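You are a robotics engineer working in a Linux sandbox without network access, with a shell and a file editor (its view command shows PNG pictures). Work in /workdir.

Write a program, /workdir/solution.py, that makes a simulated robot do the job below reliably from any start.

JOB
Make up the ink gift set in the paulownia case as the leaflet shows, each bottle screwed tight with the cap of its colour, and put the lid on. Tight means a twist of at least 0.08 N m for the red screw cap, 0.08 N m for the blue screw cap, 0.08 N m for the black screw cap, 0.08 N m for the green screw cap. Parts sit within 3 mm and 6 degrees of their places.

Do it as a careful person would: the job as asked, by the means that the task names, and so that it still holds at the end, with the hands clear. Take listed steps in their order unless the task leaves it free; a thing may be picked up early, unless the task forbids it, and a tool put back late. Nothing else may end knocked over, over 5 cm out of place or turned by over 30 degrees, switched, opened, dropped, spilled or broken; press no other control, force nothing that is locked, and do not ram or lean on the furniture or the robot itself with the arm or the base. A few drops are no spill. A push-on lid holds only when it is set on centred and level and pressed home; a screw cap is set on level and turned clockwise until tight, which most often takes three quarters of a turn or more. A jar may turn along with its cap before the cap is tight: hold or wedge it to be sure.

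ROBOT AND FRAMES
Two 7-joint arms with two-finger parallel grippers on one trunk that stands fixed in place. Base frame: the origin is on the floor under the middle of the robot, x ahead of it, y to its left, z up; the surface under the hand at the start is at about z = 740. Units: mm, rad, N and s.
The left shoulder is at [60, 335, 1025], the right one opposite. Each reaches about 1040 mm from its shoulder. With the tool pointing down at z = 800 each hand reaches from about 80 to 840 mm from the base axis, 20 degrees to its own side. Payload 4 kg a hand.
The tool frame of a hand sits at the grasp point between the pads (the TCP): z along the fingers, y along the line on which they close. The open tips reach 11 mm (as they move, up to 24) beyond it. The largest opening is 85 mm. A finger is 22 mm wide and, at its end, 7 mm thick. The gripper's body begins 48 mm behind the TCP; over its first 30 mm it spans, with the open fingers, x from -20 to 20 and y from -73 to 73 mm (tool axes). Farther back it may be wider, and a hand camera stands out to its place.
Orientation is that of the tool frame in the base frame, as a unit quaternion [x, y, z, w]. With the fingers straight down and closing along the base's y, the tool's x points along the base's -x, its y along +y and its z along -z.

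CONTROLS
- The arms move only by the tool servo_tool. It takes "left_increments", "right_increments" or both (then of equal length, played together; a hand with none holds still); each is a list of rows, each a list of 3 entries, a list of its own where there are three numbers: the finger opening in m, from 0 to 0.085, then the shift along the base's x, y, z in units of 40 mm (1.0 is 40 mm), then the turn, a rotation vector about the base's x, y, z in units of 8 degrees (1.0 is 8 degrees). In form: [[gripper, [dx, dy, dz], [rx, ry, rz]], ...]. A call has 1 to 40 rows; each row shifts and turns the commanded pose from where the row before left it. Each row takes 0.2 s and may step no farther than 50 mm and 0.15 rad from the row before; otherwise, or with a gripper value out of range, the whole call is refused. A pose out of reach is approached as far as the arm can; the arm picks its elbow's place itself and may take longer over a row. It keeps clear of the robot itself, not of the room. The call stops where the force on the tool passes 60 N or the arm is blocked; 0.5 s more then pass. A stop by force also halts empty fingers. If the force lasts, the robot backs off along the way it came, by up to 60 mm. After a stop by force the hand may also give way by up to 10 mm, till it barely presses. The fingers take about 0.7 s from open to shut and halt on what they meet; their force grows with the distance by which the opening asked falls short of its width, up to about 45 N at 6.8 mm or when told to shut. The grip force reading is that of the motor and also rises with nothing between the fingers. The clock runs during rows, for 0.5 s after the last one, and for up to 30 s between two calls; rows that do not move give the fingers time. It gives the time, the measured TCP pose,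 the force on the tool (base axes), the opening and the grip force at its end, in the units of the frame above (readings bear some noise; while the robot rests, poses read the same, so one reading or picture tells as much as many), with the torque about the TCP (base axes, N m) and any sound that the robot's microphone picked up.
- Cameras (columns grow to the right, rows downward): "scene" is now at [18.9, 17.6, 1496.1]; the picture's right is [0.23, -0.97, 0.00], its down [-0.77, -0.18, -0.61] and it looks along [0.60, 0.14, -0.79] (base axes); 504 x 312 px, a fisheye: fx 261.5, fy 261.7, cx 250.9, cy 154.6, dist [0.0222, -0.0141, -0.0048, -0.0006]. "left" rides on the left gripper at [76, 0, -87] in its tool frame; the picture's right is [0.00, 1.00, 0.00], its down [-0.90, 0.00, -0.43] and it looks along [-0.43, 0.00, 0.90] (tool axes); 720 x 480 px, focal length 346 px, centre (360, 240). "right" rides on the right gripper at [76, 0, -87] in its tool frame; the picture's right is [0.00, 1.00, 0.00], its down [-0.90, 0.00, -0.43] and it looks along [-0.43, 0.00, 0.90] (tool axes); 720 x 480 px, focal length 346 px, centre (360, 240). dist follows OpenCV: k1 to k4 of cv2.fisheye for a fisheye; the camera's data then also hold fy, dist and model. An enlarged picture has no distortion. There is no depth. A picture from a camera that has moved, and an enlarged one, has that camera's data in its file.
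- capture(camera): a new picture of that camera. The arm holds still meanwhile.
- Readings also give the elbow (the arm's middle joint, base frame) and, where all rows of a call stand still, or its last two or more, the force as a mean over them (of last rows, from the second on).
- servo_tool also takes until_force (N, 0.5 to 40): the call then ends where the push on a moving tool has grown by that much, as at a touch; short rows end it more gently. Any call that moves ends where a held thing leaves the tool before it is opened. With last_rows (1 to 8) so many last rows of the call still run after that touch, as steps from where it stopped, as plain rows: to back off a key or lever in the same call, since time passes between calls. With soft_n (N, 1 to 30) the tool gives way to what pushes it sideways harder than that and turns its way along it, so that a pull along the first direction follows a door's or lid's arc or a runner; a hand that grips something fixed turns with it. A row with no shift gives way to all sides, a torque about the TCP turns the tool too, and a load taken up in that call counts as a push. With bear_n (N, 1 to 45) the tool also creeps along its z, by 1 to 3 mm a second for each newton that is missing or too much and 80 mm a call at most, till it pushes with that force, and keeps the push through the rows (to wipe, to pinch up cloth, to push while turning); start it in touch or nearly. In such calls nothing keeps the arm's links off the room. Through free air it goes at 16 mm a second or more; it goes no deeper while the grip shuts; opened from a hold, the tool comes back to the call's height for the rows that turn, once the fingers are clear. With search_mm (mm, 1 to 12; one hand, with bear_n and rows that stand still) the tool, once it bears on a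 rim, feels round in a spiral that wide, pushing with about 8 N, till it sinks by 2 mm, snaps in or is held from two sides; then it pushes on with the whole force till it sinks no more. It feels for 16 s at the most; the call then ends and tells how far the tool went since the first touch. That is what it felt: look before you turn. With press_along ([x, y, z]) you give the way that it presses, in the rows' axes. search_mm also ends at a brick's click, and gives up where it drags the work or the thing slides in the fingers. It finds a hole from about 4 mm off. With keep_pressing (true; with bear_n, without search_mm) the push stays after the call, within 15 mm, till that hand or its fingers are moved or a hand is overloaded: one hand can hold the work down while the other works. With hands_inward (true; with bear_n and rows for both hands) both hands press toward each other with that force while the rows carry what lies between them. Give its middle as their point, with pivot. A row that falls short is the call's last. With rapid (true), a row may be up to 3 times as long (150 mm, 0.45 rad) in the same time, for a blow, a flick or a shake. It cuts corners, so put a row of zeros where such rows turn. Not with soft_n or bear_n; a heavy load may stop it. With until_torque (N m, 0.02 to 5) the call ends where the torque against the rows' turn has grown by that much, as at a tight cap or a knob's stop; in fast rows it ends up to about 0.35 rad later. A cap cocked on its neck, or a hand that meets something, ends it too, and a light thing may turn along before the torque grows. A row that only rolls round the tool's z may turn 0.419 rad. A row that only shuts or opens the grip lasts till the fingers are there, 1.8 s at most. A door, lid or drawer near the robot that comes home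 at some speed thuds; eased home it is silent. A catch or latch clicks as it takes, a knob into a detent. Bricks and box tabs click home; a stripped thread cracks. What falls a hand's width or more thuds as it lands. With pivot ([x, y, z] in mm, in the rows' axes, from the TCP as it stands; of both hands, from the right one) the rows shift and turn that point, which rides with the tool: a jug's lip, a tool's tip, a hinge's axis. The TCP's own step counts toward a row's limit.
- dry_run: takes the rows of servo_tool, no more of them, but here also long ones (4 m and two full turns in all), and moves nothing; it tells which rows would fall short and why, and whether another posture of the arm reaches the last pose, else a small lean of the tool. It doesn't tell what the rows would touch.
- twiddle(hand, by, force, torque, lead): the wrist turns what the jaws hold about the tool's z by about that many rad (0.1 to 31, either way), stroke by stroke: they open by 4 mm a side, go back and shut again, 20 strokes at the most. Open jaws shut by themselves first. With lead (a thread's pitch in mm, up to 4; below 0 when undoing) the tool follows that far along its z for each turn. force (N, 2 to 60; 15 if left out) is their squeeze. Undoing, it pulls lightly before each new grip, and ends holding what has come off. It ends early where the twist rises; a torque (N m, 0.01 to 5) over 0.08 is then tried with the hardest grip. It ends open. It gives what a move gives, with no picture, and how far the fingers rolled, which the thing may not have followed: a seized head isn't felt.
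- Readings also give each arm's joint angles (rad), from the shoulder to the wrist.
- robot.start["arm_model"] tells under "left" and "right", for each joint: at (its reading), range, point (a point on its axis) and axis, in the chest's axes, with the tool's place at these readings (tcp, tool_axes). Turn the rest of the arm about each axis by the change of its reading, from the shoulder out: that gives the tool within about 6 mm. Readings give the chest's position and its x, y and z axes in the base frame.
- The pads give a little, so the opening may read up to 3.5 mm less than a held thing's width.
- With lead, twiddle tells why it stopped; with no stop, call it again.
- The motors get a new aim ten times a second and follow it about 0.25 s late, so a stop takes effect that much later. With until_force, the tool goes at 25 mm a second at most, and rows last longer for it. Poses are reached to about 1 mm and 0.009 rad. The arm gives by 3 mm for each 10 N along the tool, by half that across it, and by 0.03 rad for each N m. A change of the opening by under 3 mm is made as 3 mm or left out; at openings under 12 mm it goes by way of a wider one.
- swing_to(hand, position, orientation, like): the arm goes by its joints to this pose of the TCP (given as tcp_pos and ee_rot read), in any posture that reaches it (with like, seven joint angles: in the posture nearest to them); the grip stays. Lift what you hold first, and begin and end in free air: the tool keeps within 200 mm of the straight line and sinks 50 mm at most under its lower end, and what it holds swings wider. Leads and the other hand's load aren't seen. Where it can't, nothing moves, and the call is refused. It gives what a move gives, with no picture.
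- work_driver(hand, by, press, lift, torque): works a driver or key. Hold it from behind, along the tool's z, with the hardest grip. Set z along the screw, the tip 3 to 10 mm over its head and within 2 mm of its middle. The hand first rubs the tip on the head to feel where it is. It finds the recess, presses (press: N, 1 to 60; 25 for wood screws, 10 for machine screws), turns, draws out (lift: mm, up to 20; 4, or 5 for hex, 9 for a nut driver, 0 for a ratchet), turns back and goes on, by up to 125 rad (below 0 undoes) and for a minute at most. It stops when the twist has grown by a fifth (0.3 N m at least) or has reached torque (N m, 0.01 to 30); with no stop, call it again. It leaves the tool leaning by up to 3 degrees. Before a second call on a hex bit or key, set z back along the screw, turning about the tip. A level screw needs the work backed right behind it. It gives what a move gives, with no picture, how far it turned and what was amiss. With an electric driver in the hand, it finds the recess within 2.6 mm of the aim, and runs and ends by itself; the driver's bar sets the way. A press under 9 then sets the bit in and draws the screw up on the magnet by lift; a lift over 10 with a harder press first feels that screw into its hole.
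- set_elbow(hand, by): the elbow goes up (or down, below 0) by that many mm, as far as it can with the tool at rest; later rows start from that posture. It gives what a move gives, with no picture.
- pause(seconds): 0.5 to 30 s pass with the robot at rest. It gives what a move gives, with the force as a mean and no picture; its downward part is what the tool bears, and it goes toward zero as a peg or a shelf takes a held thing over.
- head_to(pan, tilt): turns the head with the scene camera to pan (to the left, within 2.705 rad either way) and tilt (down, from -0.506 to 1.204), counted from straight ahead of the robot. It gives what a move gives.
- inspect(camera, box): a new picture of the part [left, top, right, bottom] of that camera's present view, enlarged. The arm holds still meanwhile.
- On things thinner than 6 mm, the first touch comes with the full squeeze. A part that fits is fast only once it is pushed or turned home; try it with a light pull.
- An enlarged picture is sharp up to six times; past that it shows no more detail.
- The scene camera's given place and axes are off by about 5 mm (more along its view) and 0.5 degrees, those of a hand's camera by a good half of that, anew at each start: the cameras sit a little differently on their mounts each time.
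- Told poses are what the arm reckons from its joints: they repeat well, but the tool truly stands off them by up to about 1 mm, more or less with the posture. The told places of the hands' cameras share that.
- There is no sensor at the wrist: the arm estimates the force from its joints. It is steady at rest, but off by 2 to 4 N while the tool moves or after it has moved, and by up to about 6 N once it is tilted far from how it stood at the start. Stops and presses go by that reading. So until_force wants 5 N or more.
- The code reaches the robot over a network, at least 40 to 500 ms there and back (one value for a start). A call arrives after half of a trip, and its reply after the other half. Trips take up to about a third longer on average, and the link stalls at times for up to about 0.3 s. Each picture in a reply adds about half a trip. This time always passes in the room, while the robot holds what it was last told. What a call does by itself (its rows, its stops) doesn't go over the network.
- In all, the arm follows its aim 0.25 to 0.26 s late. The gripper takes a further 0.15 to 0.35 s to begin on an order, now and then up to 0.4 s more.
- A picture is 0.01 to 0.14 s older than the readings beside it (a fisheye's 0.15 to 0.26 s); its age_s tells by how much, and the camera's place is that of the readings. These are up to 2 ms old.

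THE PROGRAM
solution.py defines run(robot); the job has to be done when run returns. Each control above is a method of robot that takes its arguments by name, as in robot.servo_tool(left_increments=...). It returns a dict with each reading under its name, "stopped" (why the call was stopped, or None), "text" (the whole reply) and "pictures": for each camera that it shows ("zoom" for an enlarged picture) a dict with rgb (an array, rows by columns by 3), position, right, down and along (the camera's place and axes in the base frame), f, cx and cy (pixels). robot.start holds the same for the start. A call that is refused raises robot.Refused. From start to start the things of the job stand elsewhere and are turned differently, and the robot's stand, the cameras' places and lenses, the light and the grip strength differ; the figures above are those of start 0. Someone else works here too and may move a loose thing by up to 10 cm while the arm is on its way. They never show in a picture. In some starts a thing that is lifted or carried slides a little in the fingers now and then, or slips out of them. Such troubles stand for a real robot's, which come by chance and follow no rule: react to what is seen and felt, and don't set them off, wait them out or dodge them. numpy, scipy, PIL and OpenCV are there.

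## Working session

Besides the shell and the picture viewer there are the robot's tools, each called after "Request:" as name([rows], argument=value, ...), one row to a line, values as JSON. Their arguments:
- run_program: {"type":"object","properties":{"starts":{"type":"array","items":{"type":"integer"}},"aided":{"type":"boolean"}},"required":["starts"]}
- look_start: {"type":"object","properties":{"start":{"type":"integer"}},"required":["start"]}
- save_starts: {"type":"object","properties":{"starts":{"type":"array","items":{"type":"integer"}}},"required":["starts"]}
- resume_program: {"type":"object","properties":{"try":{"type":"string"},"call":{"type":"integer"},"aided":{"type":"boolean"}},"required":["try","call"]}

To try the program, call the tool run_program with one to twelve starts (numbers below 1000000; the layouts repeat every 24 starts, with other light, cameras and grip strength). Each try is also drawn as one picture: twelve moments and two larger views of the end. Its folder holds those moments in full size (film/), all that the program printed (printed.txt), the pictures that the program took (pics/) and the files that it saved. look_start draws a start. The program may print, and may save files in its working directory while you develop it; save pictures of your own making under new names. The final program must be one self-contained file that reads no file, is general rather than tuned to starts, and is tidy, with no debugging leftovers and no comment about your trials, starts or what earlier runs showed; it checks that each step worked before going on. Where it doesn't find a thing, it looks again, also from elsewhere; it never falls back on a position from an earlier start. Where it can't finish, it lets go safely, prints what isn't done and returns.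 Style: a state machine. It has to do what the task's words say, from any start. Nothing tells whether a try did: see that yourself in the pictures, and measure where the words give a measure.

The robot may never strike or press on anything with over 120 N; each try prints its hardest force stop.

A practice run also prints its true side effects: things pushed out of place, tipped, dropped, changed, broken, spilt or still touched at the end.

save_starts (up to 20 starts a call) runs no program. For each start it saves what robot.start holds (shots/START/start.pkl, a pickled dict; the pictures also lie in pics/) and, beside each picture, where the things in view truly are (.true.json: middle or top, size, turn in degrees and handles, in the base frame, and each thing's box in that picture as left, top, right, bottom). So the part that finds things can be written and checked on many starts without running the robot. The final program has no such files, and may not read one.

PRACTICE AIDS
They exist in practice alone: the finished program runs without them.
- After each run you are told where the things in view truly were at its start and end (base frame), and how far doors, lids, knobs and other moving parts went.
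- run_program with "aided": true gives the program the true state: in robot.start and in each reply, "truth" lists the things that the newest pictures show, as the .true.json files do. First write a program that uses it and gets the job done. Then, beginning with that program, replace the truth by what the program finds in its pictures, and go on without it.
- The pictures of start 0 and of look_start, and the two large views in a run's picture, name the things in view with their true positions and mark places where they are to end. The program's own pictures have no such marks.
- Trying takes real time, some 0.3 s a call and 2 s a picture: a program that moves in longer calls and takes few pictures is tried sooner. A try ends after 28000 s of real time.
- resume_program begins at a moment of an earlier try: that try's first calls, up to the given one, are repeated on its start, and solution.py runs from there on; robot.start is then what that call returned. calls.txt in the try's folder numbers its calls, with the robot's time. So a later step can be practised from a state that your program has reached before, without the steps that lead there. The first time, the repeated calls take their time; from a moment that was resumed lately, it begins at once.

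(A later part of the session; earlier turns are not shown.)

```bash
cd /workdir && python3 dev/final.py && cmp solution.py final_038.py && echo same && wc solution.py && cat src/70_job.py
```

```text
2277 lines; long: []
same
  2276  13196 111144 solution.py
# ---------------------------------------------------------------- the job

State = enum.Enum("State", "SURVEY CALIBRATE CHOOSE FIND "
                           "GRASP STAGE PRESENT ALIGN INSERT RELEASE CHECK PRESS PINCH "
                           "SCREW BRACE REGRIP UNSCREW "
                           "SEARCH SWEEP EXAMINE NUDGE HAND_OVER FIND_CASE FINISH DONE")
PATIENCE = 10    # how often a state may come up for one part
HOVER = 10.0     # gap under a part that waits over its place
LEAD = 3.0       # of the bottles' thread, for each turn
TWIST = 0.28     # N m at which a cap counts as tight, well above both the need and the noise
SEATED = 2.5     # how high a part may stand and be taken as home
PECKS = ((0, 0), (0, 0), (1, 0), (-1, 0), (0, 1), (0, -1))
PEN_ON_REST = frame((10.3, 0, 13))
PEN_ON_BED = (45, 14, 12)  # how far off its place the pen can be while it lies on its bed
SLIDES = (  # by how much better it has to fit that a part has slid in the fingers, and how far
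    (0.0, slack((0.8, 1, 0.7), (0.3, 0.3, 2))),
    (0.06, slack((6, 1, 6), (0.3, 5, 6))),
    (0.12, slack((10, 1, 10), (0.3, 25, 10))),
)


class Job:
    """The state machine. Each state is a method that returns the next state."""

    def __init__(self, robot):
        self.robot = robot
        self.hands = left, right = Hand(robot, "left"), Hand(robot, "right")
        left.other, right.other = right, left
        self.head = Head(robot, self.hands)
        self.scene = Scene()
        self.visits = collections.Counter()
        self.last = None    # the state before the present one
        self.hand = None    # the working hand
        self.holder = None  # the other one while it holds the case down; else it is parked
        self.part = None    # the part whose turn it is
        self.hold = None    # its pose in the tool frame while it is held
        self.target = None  # its place in the case, as the working hand reckons it
        self.misses = 0     # how often it wasn't taken where it was seen
        self.tight = 0      # in how many grips running a cap has been felt tight

    def run(self, state=State.SURVEY):
        while state is not State.DONE:
            self.visits[state] += 1
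            trace("state", self, state)
            if self.visits[state] > PATIENCE:
                print(f"Giving up: {state.name} keeps failing.")
                state = State.DONE if state is State.FINISH else State.FINISH
                continue
            present = state
            try:
                state = getattr(self, state.name.lower())()
            except Slip:
                print(f"The {self.part.name} slipped out of the fingers during {state.name}.")
                trace("note", "SLIP", self.hand.pose @ self.hold)
                self.part.pose, self.hold = self.hand.pose @ self.hold, None
                state = State.EXAMINE
            except CaseMoved:
                print("The case isn't seen where it stood.")
                state = State.FIND_CASE
            except (Blocked, ValueError, self.robot.Refused) as trouble:
                print(f"{state.name} was interrupted: {trouble!r}")
                trace("note", "INTERRUPTED", repr(trouble))
            self.last = present
        missing = [part.name for part in self.scene.parts if not part.packed]
        print("Not done: " + ", ".join(missing) if missing else "The gift set is made up.")

    # ------------------------------------------------------------ states: getting to know the scene

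    def survey(self):
        """Clears the head's view and finds the case."""
        self.use(None)
        view = self.head.look(np.array([570, 0, TABLE]), 720)
        for table_map in itertools.chain([TableMap(view)], self.tour()):
            if self.scene.locate(self.scene.case, [table_map]):
                self.scene.orient(self.scene.case, [table_map.view])
                return State.CALIBRATE
        return State.FINISH

    def calibrate(self):
        """Finds how the three cameras sit, from their views of the case; then maps the table."""
        case = self.scene.case
        for hand in self.hands[::-1]:
            self.use(hand)
            views = []
            for yaw in np.arange(4) * 90 * DEG * hand.side:
                self.travel(viewpoint(hand, case.position, yaw, 150))
                views.append(hand.look())
            error, pose, share = calibrate(views, case.pose)
            trace("note", "calibrated", error, pose, share)
            if share < 0.85:
                return State.SURVEY
            hand.camera_error, case.pose = error, pose
        self.use(None)
        view = self.head.look(case.position, 330)
        seen, share = fit(case.shape, case.pose, [view], slack((22, 22, 8), (0.5, 0.5, 1.5)))
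        trace("note", "head", share)
        if share < 0.75:
            return State.SURVEY
        self.head.camera_error = inverse(view.told) @ case.pose @ inverse(seen) @ view.pose
        self.scene.survey(self.overview())
        return State.CHOOSE

    def choose(self):
        """Takes up the next part of the leaflet."""
        self.visits.clear()
        self.misses = self.tight = 0
        self.part = next((part for part in self.scene.parts if not part.packed), None)
        return State.FIND if self.part else State.FINISH

    def find(self):
        """Measures the part from above with the nearer hand's camera."""
        scene, part, stand = self.scene, self.part, self.stand()
        if stand.pose is None:
            return State.SEARCH
        hand = self.use_nearer(stand.position)
        yaw = hand.bearing(pointing_down(stand.position, 0)) + hand.side * 0.3
        if stand.kind.sides == 2:
            yaw += wrap(yaw_of(stand.pose) + np.pi / 2 - yaw, np.pi)
        self.travel(viewpoint(hand, stand.position, yaw), grip=85)
        view = hand.look()
        located = part.kind not in DIVIDERS and scene.locate(stand, [TableMap(view)])
        if not (located or scene.refine(stand, view, level_slack(8, 3))):
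            return State.SEARCH
        self.tell_ends([view])
        if part.kind is PEN:
            part.pose = max((stand.pose @ turn @ PEN_ON_REST for turn in (np.eye(4), HALF_TURN)),
                            key=lambda pose: glint_fit(view, pose, slack((2, 1, 0), 0.6))[1])
        return State.GRASP

    # ------------------------------------------------------------ states: packing a part

    def grasp(self):
        grasp = firm = plan_grasp(self.scene, self.hands, self.part)
        if firm is None and self.last in (State.EXAMINE, State.NUDGE):
            brush = 2 if self.visits[State.NUDGE] else 0
            grasp = plan_pluck(self.scene, self.use_nearer(self.part.position), self.part, brush)
        if grasp is None:
            return State.NUDGE if self.last is State.EXAMINE else State.EXAMINE
        trace("note", "grasp", grasp.hand.name, grasp.tool[:3, 3], heading(grasp.tool) / DEG,
              lean_of(grasp.tool) @ grasp.tool[:3, :3] / DEG, grasp.direct)
        hand = self.use(grasp.hand)
        if not self.take(grasp):
            self.misses += 1
            if self.last is State.FIND and (self.misses % 2 or self.part.kind in DIVIDERS):
                return State.SEARCH
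            return (State.SEARCH, State.EXAMINE, State.EXAMINE, State.NUDGE)[self.misses % 4]
        shallow = (inverse(hand.pose) @ grasp.tool)[2, 3] > max(4.5, grasp.depth / 2)
        hand.move(shifted(hand.aim, 20 * UP), pace=8)
        if firm and self.askew():
            return State.HAND_OVER
        return State.PRESENT if grasp.direct and not shallow else State.STAGE

    def stage(self):
        """Sets the part down where it can be gripped better."""
        self.set_down()
        return State.FIND if tilt_of(self.part.pose) < FALLEN and self.part.kind.width > 10 else State.EXAMINE

    def present(self):
        """Holds the part over the case with its front to the head's camera, and measures the grip."""
        part, hand = self.part, self.hand
        self.target = self.scene.case.pose @ part.place
        if part.kind in (SHORT_DIVIDER, BOTTLE, CAP, CUP):
            turn = np.pi - heading(self.tool_at(0))
            if part.kind.sides:
                turn -= wrap(turn, 2 * np.pi / part.kind.sides)
            self.hold = self.hold @ upright(0, 0, 0, -turn)
        if part.kind is SHORT_DIVIDER:
            self.target = shifted(self.target, (-120, 0, 20)) @ upright(0, 0, 0, -hand.side * 115 * DEG)
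        tried = []
        for _ in range(part.kind.sides or 1):
            self.travel(self.tool_at(part.kind.entry + 2 * HOVER))
            view = self.sight(SLIDES)
            evidence = front_evidence(view, part.kind, hand.pose @ self.hold)
            trace("note", "front", float(evidence))
            if evidence > 0:
                return State.ALIGN
            tried.append((evidence, self.hold))
            self.hold = self.hold @ upright(0, 0, 0, 2 * np.pi / part.kind.sides)
        self.hold = max(tried, key=lambda trial: trial[0])[1]
        return State.ALIGN

    def align(self):
        """Measures once more from just over the place. What has tipped too far is gripped anew."""
        part, hand = self.part, self.hand
        goal = self.tool_at(part.kind.entry + HOVER)
        if self.askew(1.5 * DEG if part.kind is CAP else FALLEN):
            return State.STAGE
        if abs(wrap(heading(goal) - heading(hand.aim))) > 0.5:
            self.travel(goal)
        else:
            hand.move(goal, pace=12, rest=2)
        self.sight(SLIDES[:1 if part.kind is SHORT_DIVIDER else 2])
        return State.INSERT

    def insert(self):
        kind, hand = self.part.kind, self.hand
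        if self.enter():
            if kind is CAP:
                return State.SCREW
            hand.move(self.tool_at(kind.drop or -3), pace=6, until_force=15)
            trace("where", "down")
            if kind is LID or kind.drop + SEATED < self.height() < kind.entry - 15:
                self.bear(28)
                trace("where", "pushed")
                self.bear(0)
            if self.height() < kind.drop + 4:
                return State.RELEASE
        hand.move(shifted(hand.pose, (kind.entry + HOVER - self.height()) * UP), pace=4)
        if kind is CAP and self.visits[State.EXAMINE] and self.visits[State.INSERT] % 3 == 2:
            self.hold = self.hold @ frame(2 * kind.shape.middle(), (np.pi, 0, 0))  # it fell on its back
            hand.move(shifted(hand.aim, 30 * UP), pace=12)
            return State.HAND_OVER
        return State.STAGE if kind.width > 10 and self.visits[State.INSERT] % 2 == 0 else State.PRESENT

    def release(self):
        self.let_go(8)
        return State.CHECK

    def check(self):
        """Looks whether the part sits in its place."""
        part, hand, scene = self.part, self.hand, self.scene
        self.target = scene.case.pose @ part.place
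        self.travel(viewpoint(hand, self.target[:3, 3], np.pi, 150), grip=85)
        views = self.views()
        if part.kind is LID:
            on = scene.refine(part, views[0], slack(4, 2), self.target)
            return State.PRESS if on and self.last is not State.PRESS else State.EXAMINE
        self.anchor(views, [(part.shape, self.target)])
        if part.kind is PEN:
            return self.check_pen(views[0])
        others = scene.solids(part)
        _, seated_share = fit(part.shape, self.target, views, slack(1.2, 1.5), others=others)
        trace("seated", views, part, self.target, _, seated_share, others)
        pose, share = fit(part.shape, shifted(self.target, 9 * UP), views,
                          slack((1.2, 1.2, 12), (1, 4, 1.5)), others=others)
        trace("seated", views, part, self.target, pose, share, others)
        raised = pose[2, 3] - self.target[2, 3]
        if part.kind is CAP:
            part.pose = shifted(self.target, max(raised, -1) * UP)
            if self.tight < 2:
                return State.REGRIP if self.holder else State.BRACE
        doubt = -0.1 if part.kind is SHORT_DIVIDER else 0.07  # seen end on, it looks much the same when raised
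        if seated_share > 0.6 and (raised < SEATED or share < seated_share + doubt):
            return self.pack()
        return State.PRESS if self.last is not State.PRESS or self.visits[State.PRESS] % 2 else State.EXAMINE

    def check_pen(self, view):
        """The glass shows differently from each place, so it is measured from three."""
        hand, views = self.hand, [view]
        for step in (25, -50):
            hand.move(hand.pulled_in(shifted(hand.aim, step * self.target[:3, 0])), pace=12, rest=2)
            views.append(hand.look())
        pose, merit = pen_fit(views, self.target, slack(PEN_ON_BED, 7))
        trace("note", "pen", inverse(self.target) @ pose, merit)
        trace("truth")
        if merit < 0.15:
            return State.EXAMINE
        self.part.pose, off = pose, inverse(self.target) @ pose
        middle, limits = (0, (1.3, 3, 4)) if self.visits[State.PINCH] < 4 else (NIB_ROOM, (3.1, 3.1, 6))
        errors = np.abs([off[0, 3] - middle, off[1, 3], yaw_of(off) / DEG])
        return self.pack() if (errors < limits).all() else State.PINCH

    def press(self):
        """Presses the part home with the finger tips, and feels how high it then stands."""
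        part, hand = self.part, self.hand
        grip, gaps = 30 if part.kind is CUP else 0, []
        height = part.shape.hull()[:, 2].max() + finger_reach(grip)
        for spot in {LONG_DIVIDER: (0, -100, 100), BED: (-22, 100, -100)}.get(part.kind, (0,)):
            top = pointing_down(carry(self.target, (spot, 0, height)), np.pi)
            self.travel(shifted(top, 35 * UP), grip)
            hand.move(shifted(top, -22 * UP), pace=5, until_force=35)
            gaps.append(hand.pose[2, 3] - top[2, 3])
            hand.move(shifted(top, 35 * UP), pace=12)
        trace("note", "pressed", gaps)
        if max(np.abs(gaps[-2:])) < SEATED:
            return self.pack()
        return State.UNSCREW if part.kind is CAP else State.CHECK

    def pinch(self):
        """Takes the pen up at the bed's finger gap, to lay it anew.

        Even when nearly shut, the fingers have to feel their way in between the wall and the long divider.
        """
        hand, along = self.hand, (inverse(self.target) @ self.part.pose)[0, 3]
        tool = self.target @ usual_grip(PEN, *PEN.spots, 0)[0]
        self.travel(shifted(tool, 40 * UP), grip=9)
        hand.move_exactly(shifted(tool, 22 * UP))
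        for aside in (0, -1.2, 1.2, -2.4, 2.4):
            trial = shifted(tool, self.target[:3, :2] @ (np.clip(along / 5, -2, 2), aside))
            hand.move(shifted(trial, 22 * UP), shifted(trial, 5.5 * UP), pace=3, rest=2)
            trace("note", "on pen", inverse(tool) @ hand.pose, hand.force, hand.opening)
            if hand.pose[2, 3] < tool[2, 3] + 8.5:
                if not hand.close_on(PEN.width + 1.5):
< truncated lines 297-391 >
...).all() and max(tilt_of(off), abs(twist)) < 10 * DEG
        front_known = self.visits[State.ALIGN] or part.kind not in (BOTTLE, LONG_DIVIDER)
        return State.CHECK if in_place and front_known and self.last is not State.CHECK else State.GRASP

    def nudge(self):
        """Pushes or drags a part that leaves the fingers no room out into the open."""
        part = self.part
        along, across, _ = carry(inverse(self.scene.case.pose) @ part.pose, part.shape.middle())
        in_case = abs(along) < 120 and abs(across) < 42
        hand, tool, shift = plan_nudge(self.scene, [self.hands[int(along > 0)]] if in_case else self.hands, part)
        if hand is None:
            return State.GRASP if self.visits[State.NUDGE] == 1 else State.SEARCH
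        trace("note", "nudge", hand.name, tool, shift)
        self.use(hand)
        self.travel(shifted(tool, 50 * UP), grip=0)
        if in_case and part.kind is SHORT_DIVIDER:
            self.hold_case(along)
        hand.move_exactly(shifted(tool, 40 * UP))
        if hand.move(tool, pace=8, until_force=12):
            hand.move(shifted(tool, shift), pace=5, until_force=12)
        part.pose = shifted(part.pose, (hand.pose - tool)[:3, 3] * (1, 1, 0))
        hand.move(shifted(hand.aim, 5 * (UP - unit(shift))), pace=5)
        if in_case:
            self.use(None)
            self.locate_case()
        return State.EXAMINE

    def hand_over(self):
        """Passes a part that had fallen over to the other hand, which takes it the right way up."""
        giver = self.use(self.hand)
        offer, grasp = plan_handover(self.scene, giver, self.part, self.hold)
        if grasp is None or not self.askew():
            return State.STAGE
        trace("note", "handover", giver.posture(offer), grasp.hand.posture(grasp.tool))
        self.travel(offer)
        self.part.pose = offer @ self.hold
        taken = self.take(grasp)
        if taken:
            giver.let_go(giver.width + FINGER_ROOM, 60)
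        self.use(self.hand)
        return State.PRESENT if taken and grasp.direct else State.STAGE

    def find_case(self):
        """Takes the hand out of the head's view, and looks for the case."""
        hand = self.use(self.hand)
        self.travel(shifted(hand.aim, (380, 380 * hand.side, TABLE + 150) - hand.aim[:3, 3]))
        self.part.pose = None if self.hold is None else hand.pose @ self.hold
        found = self.locate_case()
        self.part.pose = self.scene.case.pose @ self.part.place
        if not found:
            return State.FIND_CASE
        trace("note", "case", self.scene.case.pose)
        return State.CHECK if self.hold is None else State.PRESENT

    def finish(self):
        """Lets go of what is still held, in its place or on the table, and clears the hands."""
        if self.hold is not None:
            off = carry(inverse(self.scene.case.pose @ self.part.place), (self.hand.pose @ self.hold)[:3, 3])
            if norm(off) < self.part.kind.entry:
                self.let_go(8)
            else:
                self.set_down()
        self.use(None)
        return State.DONE

    # ------------------------------------------------------------ moving

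    def use(self, hand):
        """Makes this the working hand, with the other one parked."""
        if self.holder:
            holder, self.holder = self.holder, None
            holder.move(shifted(holder.aim, 45 * UP), pace=12, rest=2)
            holder.aim = holder.pose.copy()
        for other in sorted(self.hands, key=lambda other: -other.side * other.pose[1, 3]):
            if other is not hand:
                other.park()
        self.hand = hand
        return hand

    def use_nearer(self, point):
        return self.use(min(self.hands, key=lambda hand: norm(hand.shoulder - point)))

    def hold_case(self, along):
        """One hand holds the case down by a far corner, leaning out of the way of work that far along it."""
        worker = self.hands[int(along > 0)] if along else self.hand
        holder = worker.other
        corner = self.scene.case.pose @ upright(-118 * holder.side, 44, RIM, (1 - holder.side) * np.pi / 2)
        tool = corner @ DOWN @ frame(rotvec=(0, -35 * DEG, 0)) @ frame((-11, 0, -finger_reach(0)))
        self.hand, holder.grip = worker, 0.0
        holder.follow(holder.route(shifted(tool, 25 * UP), TABLE + 130))
        holder.move_exactly(shifted(tool, 5 * UP))
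        holder.move(shifted(tool, -6 * UP + holder.inward(tool[:3, 3])), pace=4)
        holder.play([holder.aim] * 5, bear_n=14, press_along=[0, 0, -1], keep_pressing=True)
        trace("note", "braced", holder.pose[:3, 3] - tool[:3, 3], holder.force)
        self.holder = holder
        if abs(holder.pose[2, 3] - tool[2, 3]) > 5:
            self.use(worker)

    def travel(self, goal, grip=None, hand=None):
        """Takes a hand, else the working one, to the goal: over the things and round the leaflet."""
        hand = hand or self.hand
        hand.grip = hand.grip if grip is None else grip
        hold = self.hold if hand is self.hand else None
        bodies = [(hand_shape(hand.grip), np.eye(4)), *([] if hold is None else [(self.part.shape, hold)])]
        below = max(pose[2, 3] - carry(pose @ offset, shape.hull())[:, 2].min()
                    for pose in hand.route(goal, TABLE)[::4] for shape, offset in bodies)
        leaflet = [thing for thing in self.scene.others() if thing.kind is LEAFLET]
        for route in bent_routes(self.scene, hand, hand.route(goal, CARRY_HEIGHT + below), self.part, hold):
            if all(clearance(shape, pose @ offset, leaflet) > 15
                   for pose in route[2:-3] for shape, offset in bodies):
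                break
        hand.follow(route, ROW_SHIFT if hold is None else 30)

    def take(self, grasp):
        """Looks at the part once more from close by, and grips it. Tells whether it is held."""
        hand, stand, offered = grasp.hand, self.stand(), grasp.hand.other.loaded
        planned = stand.pose
        near = hand.pulled_in(grasp.tool @ frame((0, 0, -grasp.depth - 30)))
        self.travel(near, grasp.width + grasp.room, hand)
        if not (self.scene.refine(stand, hand.look(), slack(4, 6) if offered else level_slack(3, 2)) or offered):
            return False
        tool = stand.pose @ inverse(planned) @ grasp.tool
        run_up, leeway = (3, 5.5) if grasp.room == FINGER_ROOM else (28, 11)
        hand.move_exactly(hand.pulled_in(tool @ frame((0, 0, -grasp.depth - run_up))))
        if not hand.move(tool, pace=8, rest=2, until_force=12):
            hand.move(hand.pose @ frame((0, 0, -0.5)), pace=4, rest=1)
        short_by = (inverse(hand.pose) @ tool)[2, 3]
        if not (short_by < np.clip(grasp.depth - 2, 1, leeway) and hand.close_on(grasp.width)):
            trace("note", "NOT TAKEN", hand.opening, hand.force, inverse(hand.pose) @ tool)
            hand.let_go(grasp.width + grasp.room, grasp.depth + 10)
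            return False
        off = inverse(hand.pose) @ tool
        trace("note", "closed", hand.opening, hand.force, off)
        self.hand, self.hold = hand, frame(off[:3, 3] * (1, 0, 1), rotvec_of(off) * (0, 1, 0)) @ grasp.hold
        return True

    def take_cap(self, yaw):
        tool, hold = usual_grip(CAP, 0, yaw - yaw_of(self.part.pose))
        return self.take(Grasp(self.hand, self.part.pose @ tool, hold, CAP.width, CAP.depth()))

    def let_go(self, room):
        hand = self.hand
        self.part.pose, self.hold = hand.pose @ self.hold, None
        hand.let_go(hand.width + room)

    def set_down(self):
        """Sets the held part on a free spot, as nearly upright as the hand may lean for it."""
        pose = pointing_down((0, 0, 0), heading(self.hand.aim)) @ self.hold
        righting = min(tilt_of(pose), 30 * DEG) if tilt_of(pose) < 60 * DEG else 0
        spot = free_spot(self.scene, self.part, frame(rotvec=unit(np.cross(pose[:3, 2], UP)) * righting) @ pose)
        tool = spot @ inverse(self.hold)
        self.travel(shifted(tool, 40 * UP))
        self.hand.move(shifted(tool, -6 * UP), pace=4, until_force=7)
        trace("note", "staged", self.hand.pose @ self.hold, self.hand.force)
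        self.let_go(FINGER_ROOM)

    def bear(self, depth):
        """Aims that far below where the tool is held up; the arm's give makes 1.2 N of each mm."""
        hand = self.hand
        deeper = depth - (hand.pose[2, 3] - hand.aim[2, 3])
        hand.move(shifted(hand.aim, deeper * (hand.inward(hand.aim[:3, 3]) / 15 - UP)), pace=4, rest=2)

    def helix(self, turn):
        """Poses that turn the held cap clockwise by that angle, following the thread."""
        aim = self.hand.aim
        return [shifted(turned(aim, -angle * UP, (aim @ self.hold)[:3, 3]), -angle / (2 * np.pi) * LEAD * UP)
                for angle in np.linspace(0, turn, int(abs(turn) / 0.07) + 2)[1:]]

    def tool_at(self, height):
        """The tool pose that holds the part so high over its place."""
        return shifted(self.target, height * UP) @ inverse(self.hold)

    def askew(self, limit=FALLEN):
        return tilt_of(DOWN @ self.hold) > limit

    def height(self):
        """How far the highest corner of the held part is above where it belongs."""
        hull = self.part.shape.hull()
        return (carry(inverse(self.target) @ self.hand.pose @ self.hold, hull) - hull)[:, 2].max()

    def enter(self):
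        """Tries the place, and then spots around it, until the part goes in."""
        hand, above = self.hand, self.part.kind.entry + 3
        hand.move_exactly(self.tool_at(above), 5)
        for miss in PECKS:
            hand.move(shifted(self.tool_at(above), (*miss, 0)), pace=4)
            if self.dip(np.r_[miss, 0]):
                return True
            if self.askew():
                break
            hand.make_up_error()
        return False

    def dip(self, miss):
        """Lowers the part bit by bit until it is well in, with one wiggle where it is held up."""
        hand, kind = self.hand, self.part.kind
        enough, wiggled = max(kind.entry - 6, kind.drop + 2.5), False
        for _ in range(8):
            goal = max(min(self.height(), kind.entry) - 3.5, kind.drop)
            hand.move(shifted(self.tool_at(goal), miss), pace=2, rest=2)
            if kind in (LONG_DIVIDER, BED, LID):
                self.sight(SLIDES[:2])
            trace("where", "dip")
            if self.height() > max(goal + 1.5, enough):
                if wiggled:
                    break
                self.wiggle(shifted(hand.aim, (hand.pose[2, 3] - hand.aim[2, 3] - 1.5) * UP), 1.1)
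                wiggled = True
                trace("where", "wiggled")
            if self.height() <= enough:
                return True
        return False

    def wiggle(self, tool, radius):
        """Rubs the part round in small circles, turning it a little to and fro."""
        poses = []
        twist = radius / max(norm(self.part.shape.hull()[:, :2]).max(), 40)
        for angle in np.arange(16) * np.pi / 4:
            pose = shifted(tool, radius * np.array([np.cos(angle), np.sin(angle), 0]))
            poses.append(turned(pose, UP * twist * np.sin(1.5 * angle), pose[:3, 3]))
        self.hand.play(poses + [tool] * 3)

    # ------------------------------------------------------------ measuring

    def stand(self):
        """What is looked for to find the part: the glass pen is found by its rest."""
        return self.part.stand or self.part

    def overview(self):
        return [TableMap(self.head.look(np.array([570, y, TABLE]), 720)) for y in (350, -350, 0)]

    def locate_case(self):
        return self.scene.locate_case([TableMap(self.head.look(self.scene.case.position, 620))])

    def tour(self):
        """Yields maps from each hand's camera, taken all over its side of the table."""
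        for hand, (x, y) in itertools.product(self.hands, ((400, 400), (400, 100), (660, 100), (660, 400))):
            self.use(hand)
            self.travel(viewpoint(hand, np.array([x, y * hand.side, TABLE]), np.pi, 230), grip=85)
            yield TableMap(hand.look())

    def tell_ends(self, views):
        """Settles which way round the bed, the lid or a fallen divider lies."""
        part = self.part
        if part.lies_flat() and sum(chamfer_evidence(view, part.shape, part.pose) for view in views) < -0.25:
            part.pose = part.pose @ UPSIDE_DOWN
        if part.kind is BED:
            self.scene.orient(part, views)
        if part.kind is LID and sum(brand_evidence(view, part.pose) for view in views) < 0:
            part.pose = part.pose @ HALF_TURN

    def views(self):
        """Pictures of the case from the working hand and from the head."""
        return self.hand.look(), self.head.look(self.scene.case.position + 30 * UP, 335)

    def anchor(self, views, held):
        """Measures the case, in the end by the first view alone, and sets the other views by it."""
        case, pivot = self.scene.case, self.hand.pose
        others = [*self.scene.solids(case, self.part), *held]
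        rough, share = fit(case.shape, case.pose, views, slack((7, 7, 1.5), (0.2, 0.2, 4)), pivot, others)
        trace("note", "rough", float(share))
        if share < 0.55:
            raise CaseMoved
        here, share = fit(case.shape, rough, views[:1], slack(1.5, (0.2, 0.2, 0.5)), pivot, others)
        trace("anchor", views[0], case, here, share, others, pivot)
        for view in views[1:]:
            register(view, case.shape, here, others)
        ends = borne_out([Match(views[-1], CASE_ENDS, here, 2, others)], here)
        trace("note", "ends", float(ends))
        if ends < 0.6:
            raise CaseMoved
        self.target = here @ self.part.place
        self.scene.move_case(here)

    def sight(self, slides):
        """Measures the case and how the part sits in the fingers. Gives the head's view."""
        part, hand = self.part, self.hand
        pose, pads = hand.pose @ self.hold, hand.pose @ frame((0, 0, 15))
        views = self.views()
        if part.kind is not LID:
            self.anchor(views, [(part.shape, pose)])
        others = self.scene.solids(part)
        if part.kind is not PEN:
            fits = []
            for rank, (doubt, play) in enumerate(slides):
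                tipping = 0.05 if part.kind is CAP and rank < 2 else 1
                spinning = 1 if part.kind is BOTTLE else 0.1
                seen, share = fit(part.shape, pose, views, play * (1, 1, 1, 1, tipping, spinning), pads, others)
                trace("inhand", views, part, pose, seen, share, others, pads)
                fits.append((seen, share - doubt))
            pose = max(fits, key=lambda result: result[1])[0]
            self.hold = inverse(hand.pose) @ pose
        if part.kind is LID and self.height() > LID.entry - 2:
            register(views[1], part.shape, pose, others)
            self.anchor(views[1:], [(part.shape, pose)])
        return views[1]


def run(robot):
    Job(robot).run()
```

View /workdir/runs/038_start94/film.png

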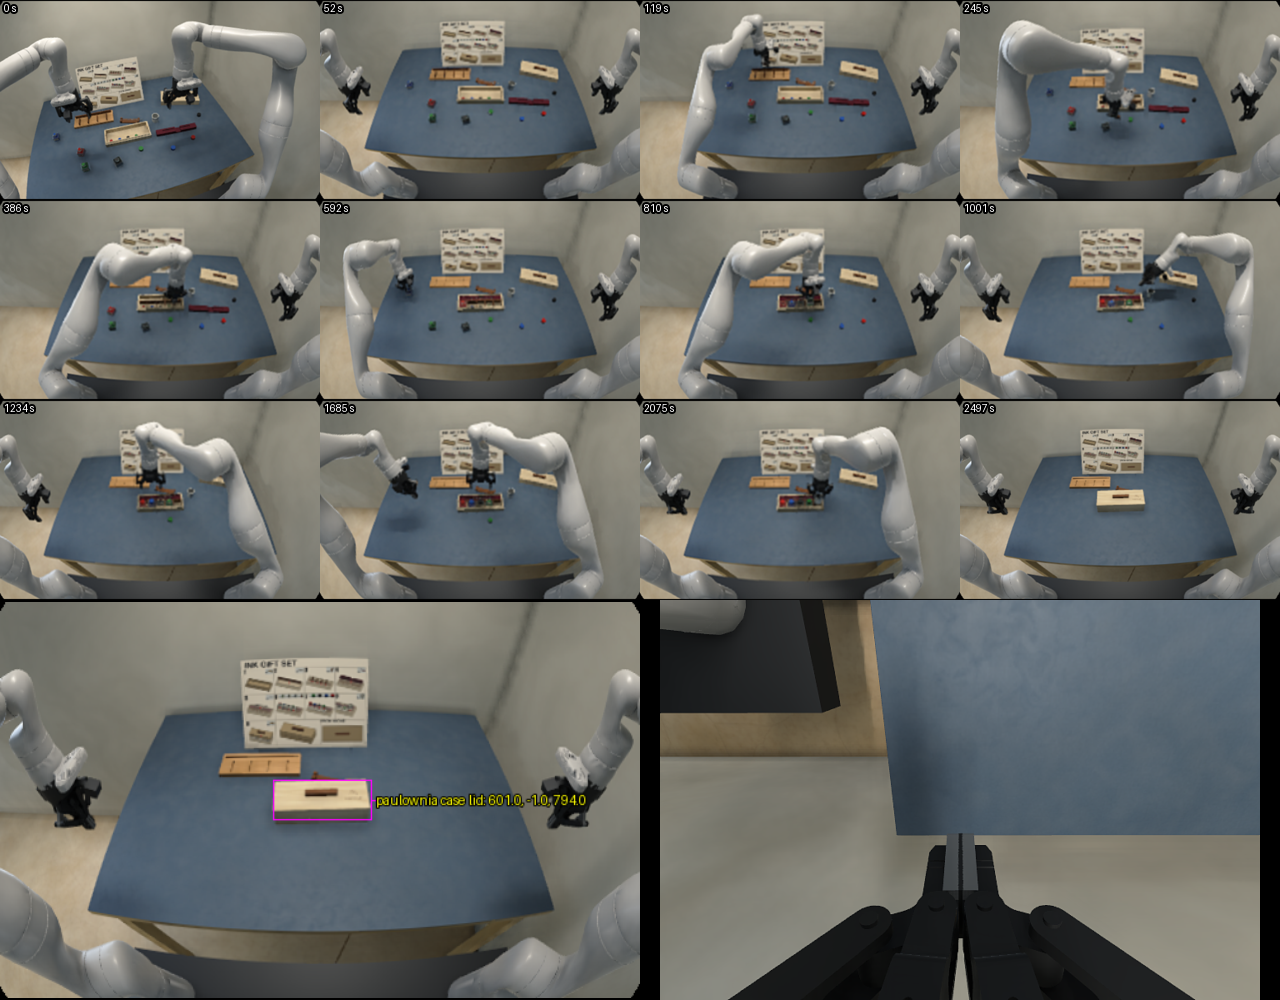

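```bash
cd /workdir && wc -l runs/038_start94/calls.txt runs/038_start93/calls.txt runs/039_start94/calls.txt; head -5 runs/038_start94/calls.txt | cut -c1-250; tail -3 runs/038_start94/calls.txt | cut -c1-250; df -h /workdir | tail -1
```

```text
 1532 runs/038_start94/calls.txt
 1180 runs/038_start93/calls.txt
 1199 runs/039_start94/calls.txt
 3911 total
1 3.4 s servo_tool
2 6.7 s swing_to
3 8.0 s servo_tool
4 11.4 s servo_tool
5 12.4 s servo_tool
1530 2493.9 s swing_to
1531 2496.4 s servo_tool
1532 2497.3 s servo_tool
/dev/vda        252G  4.9G   77G   7% /
```

```bash
cd /workdir && awk '$2>1000 && $2<2150 {printf "%s:%s ", $1, substr($4,1,4)}' runs/038_start94/calls.txt | sed 's/:serv//g' | fold -w 220 | head -40; sed -n 295,392p src/70_job.py
```

```text
654 655 656 657 658 659 660 661 662:swin 663 664:capt 665:head 666:insp 667 668 669:swin 670 671:capt 672 673 674 675 676 677 678 679 680 681 682 683 684 685 686 687 688 689 690 691 692:swin 693 694 695:swin 696 697:capt
 698:head 699:insp 700 701 702:swin 703 704:capt 705 706 707 708 709 710 711 712 713 714 715 716 717 718 719 720 721 722 723:swin 724 725 726:capt 727:head 728:insp 729 730 731:capt 732 733 734 735 736 737 738 739 740 74
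1 742 743 744:capt 745:head 746:insp 747 748 749 750 751 752:swin 753 754 755:swin 756 757 758:capt 759 760 761:capt 762 763 764 765 766 767 768:swin 769 770:capt 771:head 772:insp 773 774:capt 775:head 776:insp 777 778 
779 780 781 782 783 784 785 786 787 788 789 790 791 792:capt 793:head 794:insp 795 796 797 798 799 800 801 802 803 804:capt 805:head 806:insp 807 808:swin 809 810 811:capt 812 813 814 815 816 817 818 819 820 821 822 823 
824 825 826 827 828 829 830:swin 831 832 833:swin 834 835:capt 836:head 837:insp 838 839 840:swin 841 842:capt 843 844 845 846 847 848 849 850 851 852 853 854 855 856 857 858 859 860 861:swin 862 863 864:capt 865:head 86
6:insp 867 868 869:capt 870 871 872 873 874 875 876 877 878 879 880:capt 881:head 882:insp 883 884 885 886 887 888 889 890:swin 891 892 893:capt 894 895 896:capt 897 898 899 900 901 902 903:swin 904 905:capt 906:head 907
:insp 908 909:capt 910:head 911:insp 912 913 914 915 916 917 918 919 920 921 922 923 924 925 926 927 928 929:capt 930:head 931:insp 932 933 934 935 936 937 938 939 940 941 942:capt 943:head 944:insp 945 946 947 948 949 9
50 951 952 953:head 954:insp 955 956 957:capt 958:head 959:insp 960 961 962 963 964 965 966 967 968 969 970 971:capt 972:head 973:insp 974 975 976:swin 977 978 979:capt 980 981 982 983 984 985 986 987 988 989 990 991 992
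 993 994 995 996 997 998 999:swin 1000 1001 1002:capt 1003:head 1004:insp 1005 1006:swin 1007 1008 1009:swin 1010 1011:capt 1012 1013 1014 1015 1016 1017 1018 1019 1020 1021 1022 1023 1024 1025 1026 1027 1028 1029 1030 1
031 1032 1033 1034:swin 1035 1036:capt 1037:head 1038:insp 1039 1040 1041:capt 1042 1043 1044 1045 1046 1047 1048 1049 1050 1051 1052 1053 1054:capt 1055:head 1056:insp 1057 1058 1059 1060 1061 1062 1063 1064 1065:swin 1
066 1067 1068:capt 1069 1070 1071:capt 1072 1073 1074:head 1075:insp 1076:head 1077:insp 1078:head 1079:insp 1080 1081:swin 1082 1083:capt 1084 1085 1086:capt 1087 1088 1089 1090 1091 1092:swin 1093 1094 1095:capt 1096:h
ead 1097:insp 1098 1099:capt 1100:head 1101:insp 1102 1103 1104 1105 1106 1107 1108 1109 1110 1111 1112 1113 1114 1115 1116 1117 1118 1119 1120:capt 1121:head 1122:insp 1123 1124 1125 1126 1127 1128 1129 1130:swin 1131 1
132 1133:capt 1134:head 1135:insp 1136 1137 1138:swin 1139 1140 1141:capt 1142 1143 1144 1145 1146 1147 1148 1149 1150 1151 1152 1153 1154 1155 1156 1157 1158 1159 1160 1161 1162 1163:swin 1164 1165 1166:capt 1167:head 1
168:insp 1169 1170 1171 1172 1173 1174 1175 1176 1177:head 1178:insp 1179 1180 1181:capt 1182:head 1183:insp 1184 1185 1186 1187 1188 1189 1190 1191 1192 1193 1194 1195:capt 1196:head 1197:insp 1198 1199:swin 1200 1201 1
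202:swin 1203 1204:capt 1205 1206 1207 1208 1209 1210 1211 1212 1213 1214 1215 1216 1217 1218 1219:swin 1220 1221:capt 1222:head 1223:insp 1224 1225 1226 1227 1228 1229 1230 1231 1232:head 1233:insp 1234 1235 1236:capt 1
237:head 1238:insp 1239 1240 1241 1242 1243 1244 1245 1246 1247 1248 1249:capt 1250:head 1251:insp 1252 1253 1254:capt 1255 1256 1257 1258 1259 1260 1261 1262 1263 1264 1265 1266:capt 1267:head 1268:insp 1269 1270 1271 1
272 1273 1274 1275 1276:swin 1277 1278:swin 1279 1280:capt 1281 1282 1283:capt 1284 1285 1286 1287 1288 1289:swin 1290 1291 1292:capt 1293:head 1294:insp 1295 1296:capt 1297:head 1298:insp 1299 1300:swin 1301 1302:head 1
303:insp 1304 1305 1306:capt 1307:head 1308:insp 1309 1310:capt 1311:head 1312:insp 1313 1314 1315 1316 1317 1318 1319 1320 1321 1322 1323:capt 1324:head 1325:insp 1326 1327:capt 1328:head 1329:insp 1330 1331 1332 1333 1
334 1335 1336 1337 1338 1339 1340 1341 1342 1343 1344                 trace("note", "on pen", inverse(tool) @ hand.pose, hand.force, hand.opening)
                self.hold = inverse(hand.pose) @ self.target @ frame((along, 0, 0))
                hand.move(shifted(hand.aim, 15 * UP), pace=5)
                return State.INSERT
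            hand.move(shifted(trial, 22 * UP), pace=6, rest=1)
        hand.let_go(16)
        return State.CHECK

    def pack(self):
        self.scene.pack(self.part)
        return State.CHOOSE

    # ------------------------------------------------------------ states: the caps

    def screw(self):
        """Turns the cap as far as the wrist goes, pressing it down lightly.

        It is tight once the twist stops the hand twice running, or the pads slide down on it.
        """
        hand, signs = self.hand, 0
        self.bear(7)
        axis = (hand.aim @ self.hold)[:2, 3]
        while signs < 2 and hand.room_clockwise() > 0.3:
            depth = hand.pose[2, 3] - hand.aim[2, 3]
            if depth < 5:
                hand.move(shifted(hand.aim, np.r_[axis - (hand.aim @ self.hold)[:2, 3], depth - 7]), pace=4, rest=2)
            level = hand.pose[2, 3]
            free = hand.play(self.helix(min(0.6, hand.room_clockwise() - 0.1)), until_torque=TWIST)
            slid = level - hand.pose[2, 3] > 1.3
            signs = 2 if slid else 0 if free else signs + 1
            trace("turn", free, level - hand.pose[2, 3], hand, signs)
        self.tight = self.tight + 1 if signs == 2 else 0
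        self.bear(0)
        return State.RELEASE

    def brace(self):
        self.hold_case(self.part.place[0, 3])
        return State.CHECK

    def regrip(self):
        """Winds the wrist back and takes the cap anew."""
        yaw = np.pi if self.tight else self.hand.wound_back(pointing_down(self.part.position, 0))
        return State.SCREW if self.take_cap(yaw) else State.EXAMINE

    def unscrew(self):
        """Takes off a cap that has jammed before it was down."""
        hand = self.hand
        if not self.take_cap(hand.wound_back(pointing_down(self.part.position, 0)) - 340 * DEG):
            return State.CHECK
        hand.play(self.helix(-330 * DEG))
        hand.move(shifted(hand.aim, 25 * UP), pace=5)
        self.tight = 0
        self.use(hand)
        return State.STAGE

    # ------------------------------------------------------------ states: mishaps and the end

    def search(self):
        """Looks for the part all over the table with the head: on its foot, or lying anyhow."""
        print(f"The {self.part.name} isn't seen where it was expected.")
        self.use(None)
        maps = self.overview()
        standing = self.stand() in self.scene.survey(maps)
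        attempt = self.visits[State.SEARCH] + (self.part.kind in DIVIDERS and self.visits[State.PRESENT] > 0)
        if attempt % 4 == 0:
            return State.SWEEP
        if not (standing and attempt % 2) and self.scene.spot(self.stand(), maps):
            return State.EXAMINE
        return State.FIND if standing else State.SWEEP

    def sweep(self):
        """Looks for the part all over the table with the hands' cameras."""
        for table_map in self.tour():
            if self.scene.spot(self.stand(), [table_map]) and (state := self.examine()) is not State.SEARCH:
                return state
        return State.SEARCH if self.visits[State.SWEEP] < 2 else State.FINISH

    def examine(self):
        """Looks from several sides at where the part is thought to be, to see how it lies."""
        part, spot = self.part, self.part.position
        hand, views = self.use_nearer(spot), []
        for winding in (4.6, 2.5, 0.4):
            yaw = hand.bearing(pointing_down(spot, 0)) + hand.side * winding
            self.travel(viewpoint(hand, spot, yaw), grip=85)
            views.append(hand.look())
        trace("examine_extra", self, views)
        part.stand = None
        if not self.scene.examine(part, [TableMap(view) for view in views]):
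            return State.SEARCH
        self.tell_ends(views)
        off = inverse(self.scene.case.pose @ part.place) @ part.pose
        limits = PEN_ON_BED if part.kind is PEN else (5, 5, max(part.kind.entry - 12, 9))
        twist = wrap(yaw_of(off), 2 * np.pi / part.kind.sides) if part.kind.sides else 0
        in_place = (np.abs(off[:3, 3]) < limits).all() and max(tilt_of(off), abs(twist)) < 10 * DEG
        front_known = self.visits[State.ALIGN] or part.kind not in (BOTTLE, LONG_DIVIDER)
        return State.CHECK if in_place and front_known and self.last is not State.CHECK else State.GRASP

    def nudge(self):
```

```bash
cd /workdir && cat > dev/probe_pics.py <<'EOF'
import pickle
from PIL import Image

def run(robot):
    out = {"start": robot.start}
    for cam in ("left", "right", "scene"):
        out[cam] = robot.capture(camera=cam)
    for key, reply in out.items():
        for name, pic in reply.get("pictures", {}).items():
            Image.fromarray(pic["rgb"]).save(f"probe_{key}_{name}.png")
    pickle.dump(out, open("probe.pkl", "wb"))
    print(robot.start["text"][:1500])
EOF
cp dev/probe_pics.py solution.py; grep -n "class Head" -A45 src/*.py | cut -d- -f3- | head -70; grep -n "CASE_ENDS" src/*.py
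```

```text
src/50_hand.py:238:class Head:
    """The head with the scene camera."""

    EYE = np.array([20.0, 0.0, 1495.0])
    FOCAL, CENTRE = 261.0, np.array([252, 156])

    def __init__(self, robot, hands):
        self.robot, self.hands = robot, hands
        self.camera_error = np.eye(4)

    def look(self, point, span):
        """An enlarged picture that is about `span` wide at the point."""
        away = point - self.EYE
        self.robot.head_to(pan=float(np.arctan2(away[1], away[0])),
                           tilt=float(min(np.arctan2(-away[2], norm(away[:2])), 1.2)))
        half = int(np.clip(self.FOCAL * np.arctan(span / 2 / norm(away)), 42, 150))
        box = np.r_[self.CENTRE - half, self.CENTRE + half].tolist()
        picture = self.robot.inspect(camera="scene", box=box)["pictures"]["zoom"]
        return View(picture, self.camera_error, [solid for hand in self.hands for solid in hand.solids()])


src/20_things.py:115:CASE, CASE_ENDS = Kind(case_shape()), case_ends()
src/70_job.py:655:        ends = borne_out([Match(views[-1], CASE_ENDS, here, 2, others)], here)
```

Request:
resume_program(try="038_start94", call=944)

```text
start 94: the program ran to its end; ended at 1487 s after 3 calls; force stops 0; side effects: gs box is still touched; picture: runs/040_start94/film.png
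truly, at the start (base frame, mm): long divider middle [802.0, 197.0, 763.0], turned -91.0 degrees; short divider middle [760.0, 288.0, 763.0], turned -1.0 degrees; short divider middle [759.0, 228.0, 763.0], turned -1.0 degrees; short divider middle [758.0, 168.0, 763.0], turned -1.0 degrees; short divider middle [757.0, 108.0, 763.0], turned -1.0 degrees; square red ink bottle middle [537.0, 275.0, 765.0], turned -106.0 degrees; square blue ink bottle middle [676.0, 448.0, 765.0], turned -85.0 degrees; square black ink bottle middle [434.0, 77.0, 765.0], turned 111.0 degrees; square green ink bottle middle [440.0, 253.0, 765.0], turned -82.0 degrees; porcelain rinse cup middle [662.0, -184.0, 764.0], turned -55.0 degrees; flocked pen bed middle [552.0, -280.0, 752.0], turned -94.0 degrees; gift glass pen middle [700.0, -42.0, 757.0], turned -107.0 degrees; paulownia case lid middle [798.0, -396.0, 766.0], turned -106.0 degrees; red screw cap middle [474.0, -351.0, 748.0], turned -175.0 degrees; blue screw cap middle [444.0, -221.0, 748.0], turned 131.0 degrees; black screw cap middle [622.0, -461.0, 748.0], turned -112.0 degrees
truly, at the end (base frame, mm): long divider middle [606.0, -2.0, 760.0], turned -87.0 degrees; short divider middle [578.0, 71.0, 760.0], turned 2.0 degrees; short divider middle [580.0, 22.0, 760.0], turned 2.0 degrees; short divider middle [582.0, -27.0, 760.0], turned 2.0 degrees; short divider middle [584.0, -76.0, 760.0], turned 2.0 degrees; square red ink bottle middle [577.0, 95.0, 770.0], turned -89.0 degrees; square blue ink bottle middle [579.0, 46.0, 770.0], turned -89.0 degrees; square black ink bottle middle [581.0, -2.0, 770.0], turned -88.0 degrees; square green ink bottle middle [584.0, -51.0, 770.0], turned -88.0 degrees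; porcelain rinse cup middle [662.0, -184.0, 764.0], turned -55.0 degrees; flocked pen bed middle [626.0, 0.0, 757.0], turned -87.0 degrees; gift glass pen middle [625.0, 1.0, 767.0], turned -87.0 degrees; paulownia case lid middle [798.0, -396.0, 766.0], turned -106.0 degrees; red screw cap middle [577.0, 95.0, 791.0], turned 48.0 degrees; blue screw cap middle [579.0, 46.0, 791.0], turned -21.0 degrees; black screw cap middle [581.0, -2.0, 796.0], turned -6.0 degrees
5.37 times; it has an f, cx and cy of its own
```

```bash
cd /workdir && cp final_038.py solution.py && ls runs/040_start94 runs/040_start94/pics 2>/dev/null | head -30; ls probe* 2>/dev/null; sed -n 85,116p src/20_things.py
```

```text
runs/040_start94:
calls.txt
film
film.png
pics
printed.txt
probe.pkl
probe_left_left.png
probe_right_right.png
probe_scene_scene.png
probe_start_zoom.png
solution.py

runs/040_start94/pics:
1006_zoom.json
1006_zoom.png
1007_left.json
1007_left.png
1008_right.json
1008_right.png
1009_scene.json
1009_scene.png
        shape.box(both(220), both(9, height / 2), (max(height - 20, 0), height + 5))
    return shape


def lid_shape():
    shape = Shape().box(both(130), both(52), (0, 38), (30, 14, 5))
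    return shape.box(both(45), both(8), (38, 52), (16, 4, 3))


@dataclasses.dataclass(eq=False)
class Kind:
    """What a sort of thing looks like and how it is handled."""

    shape: Shape
    sides: int = 2            # yaws in a full turn at which its outline is the same; 0 if round
    width: float = 0.0        # between the pads
    tips: float = 0.0         # height of the finger tips over its foot in a grip
    spots: tuple = (0.0,)     # where along its length it may be gripped
    entry: float = 31.0       # height over its place at which it meets the case
    drop: float = 0.0         # height over its place at which the fingers have no more room
    marks: tuple = ()         # pieces of it that show well, as (shape, colours other than its own)
    waists: tuple = ((0, 0, 15),)  # where it is gripped when it has fallen over or is hemmed in

    def depth(self):
        return self.shape.hull()[:, 2].max() - self.tips

    def yaws(self):
        return np.arange(0, 360 / self.sides, 3 * self.sides) * DEG if self.sides else np.zeros(1)


CASE, CASE_ENDS = Kind(case_shape()), case_ends()
LEAFLET, LEAFLET_FOOT = Kind(leaflet_shape()), Kind(Shape().box(both(210), (0, 30), (0, 40)))
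```

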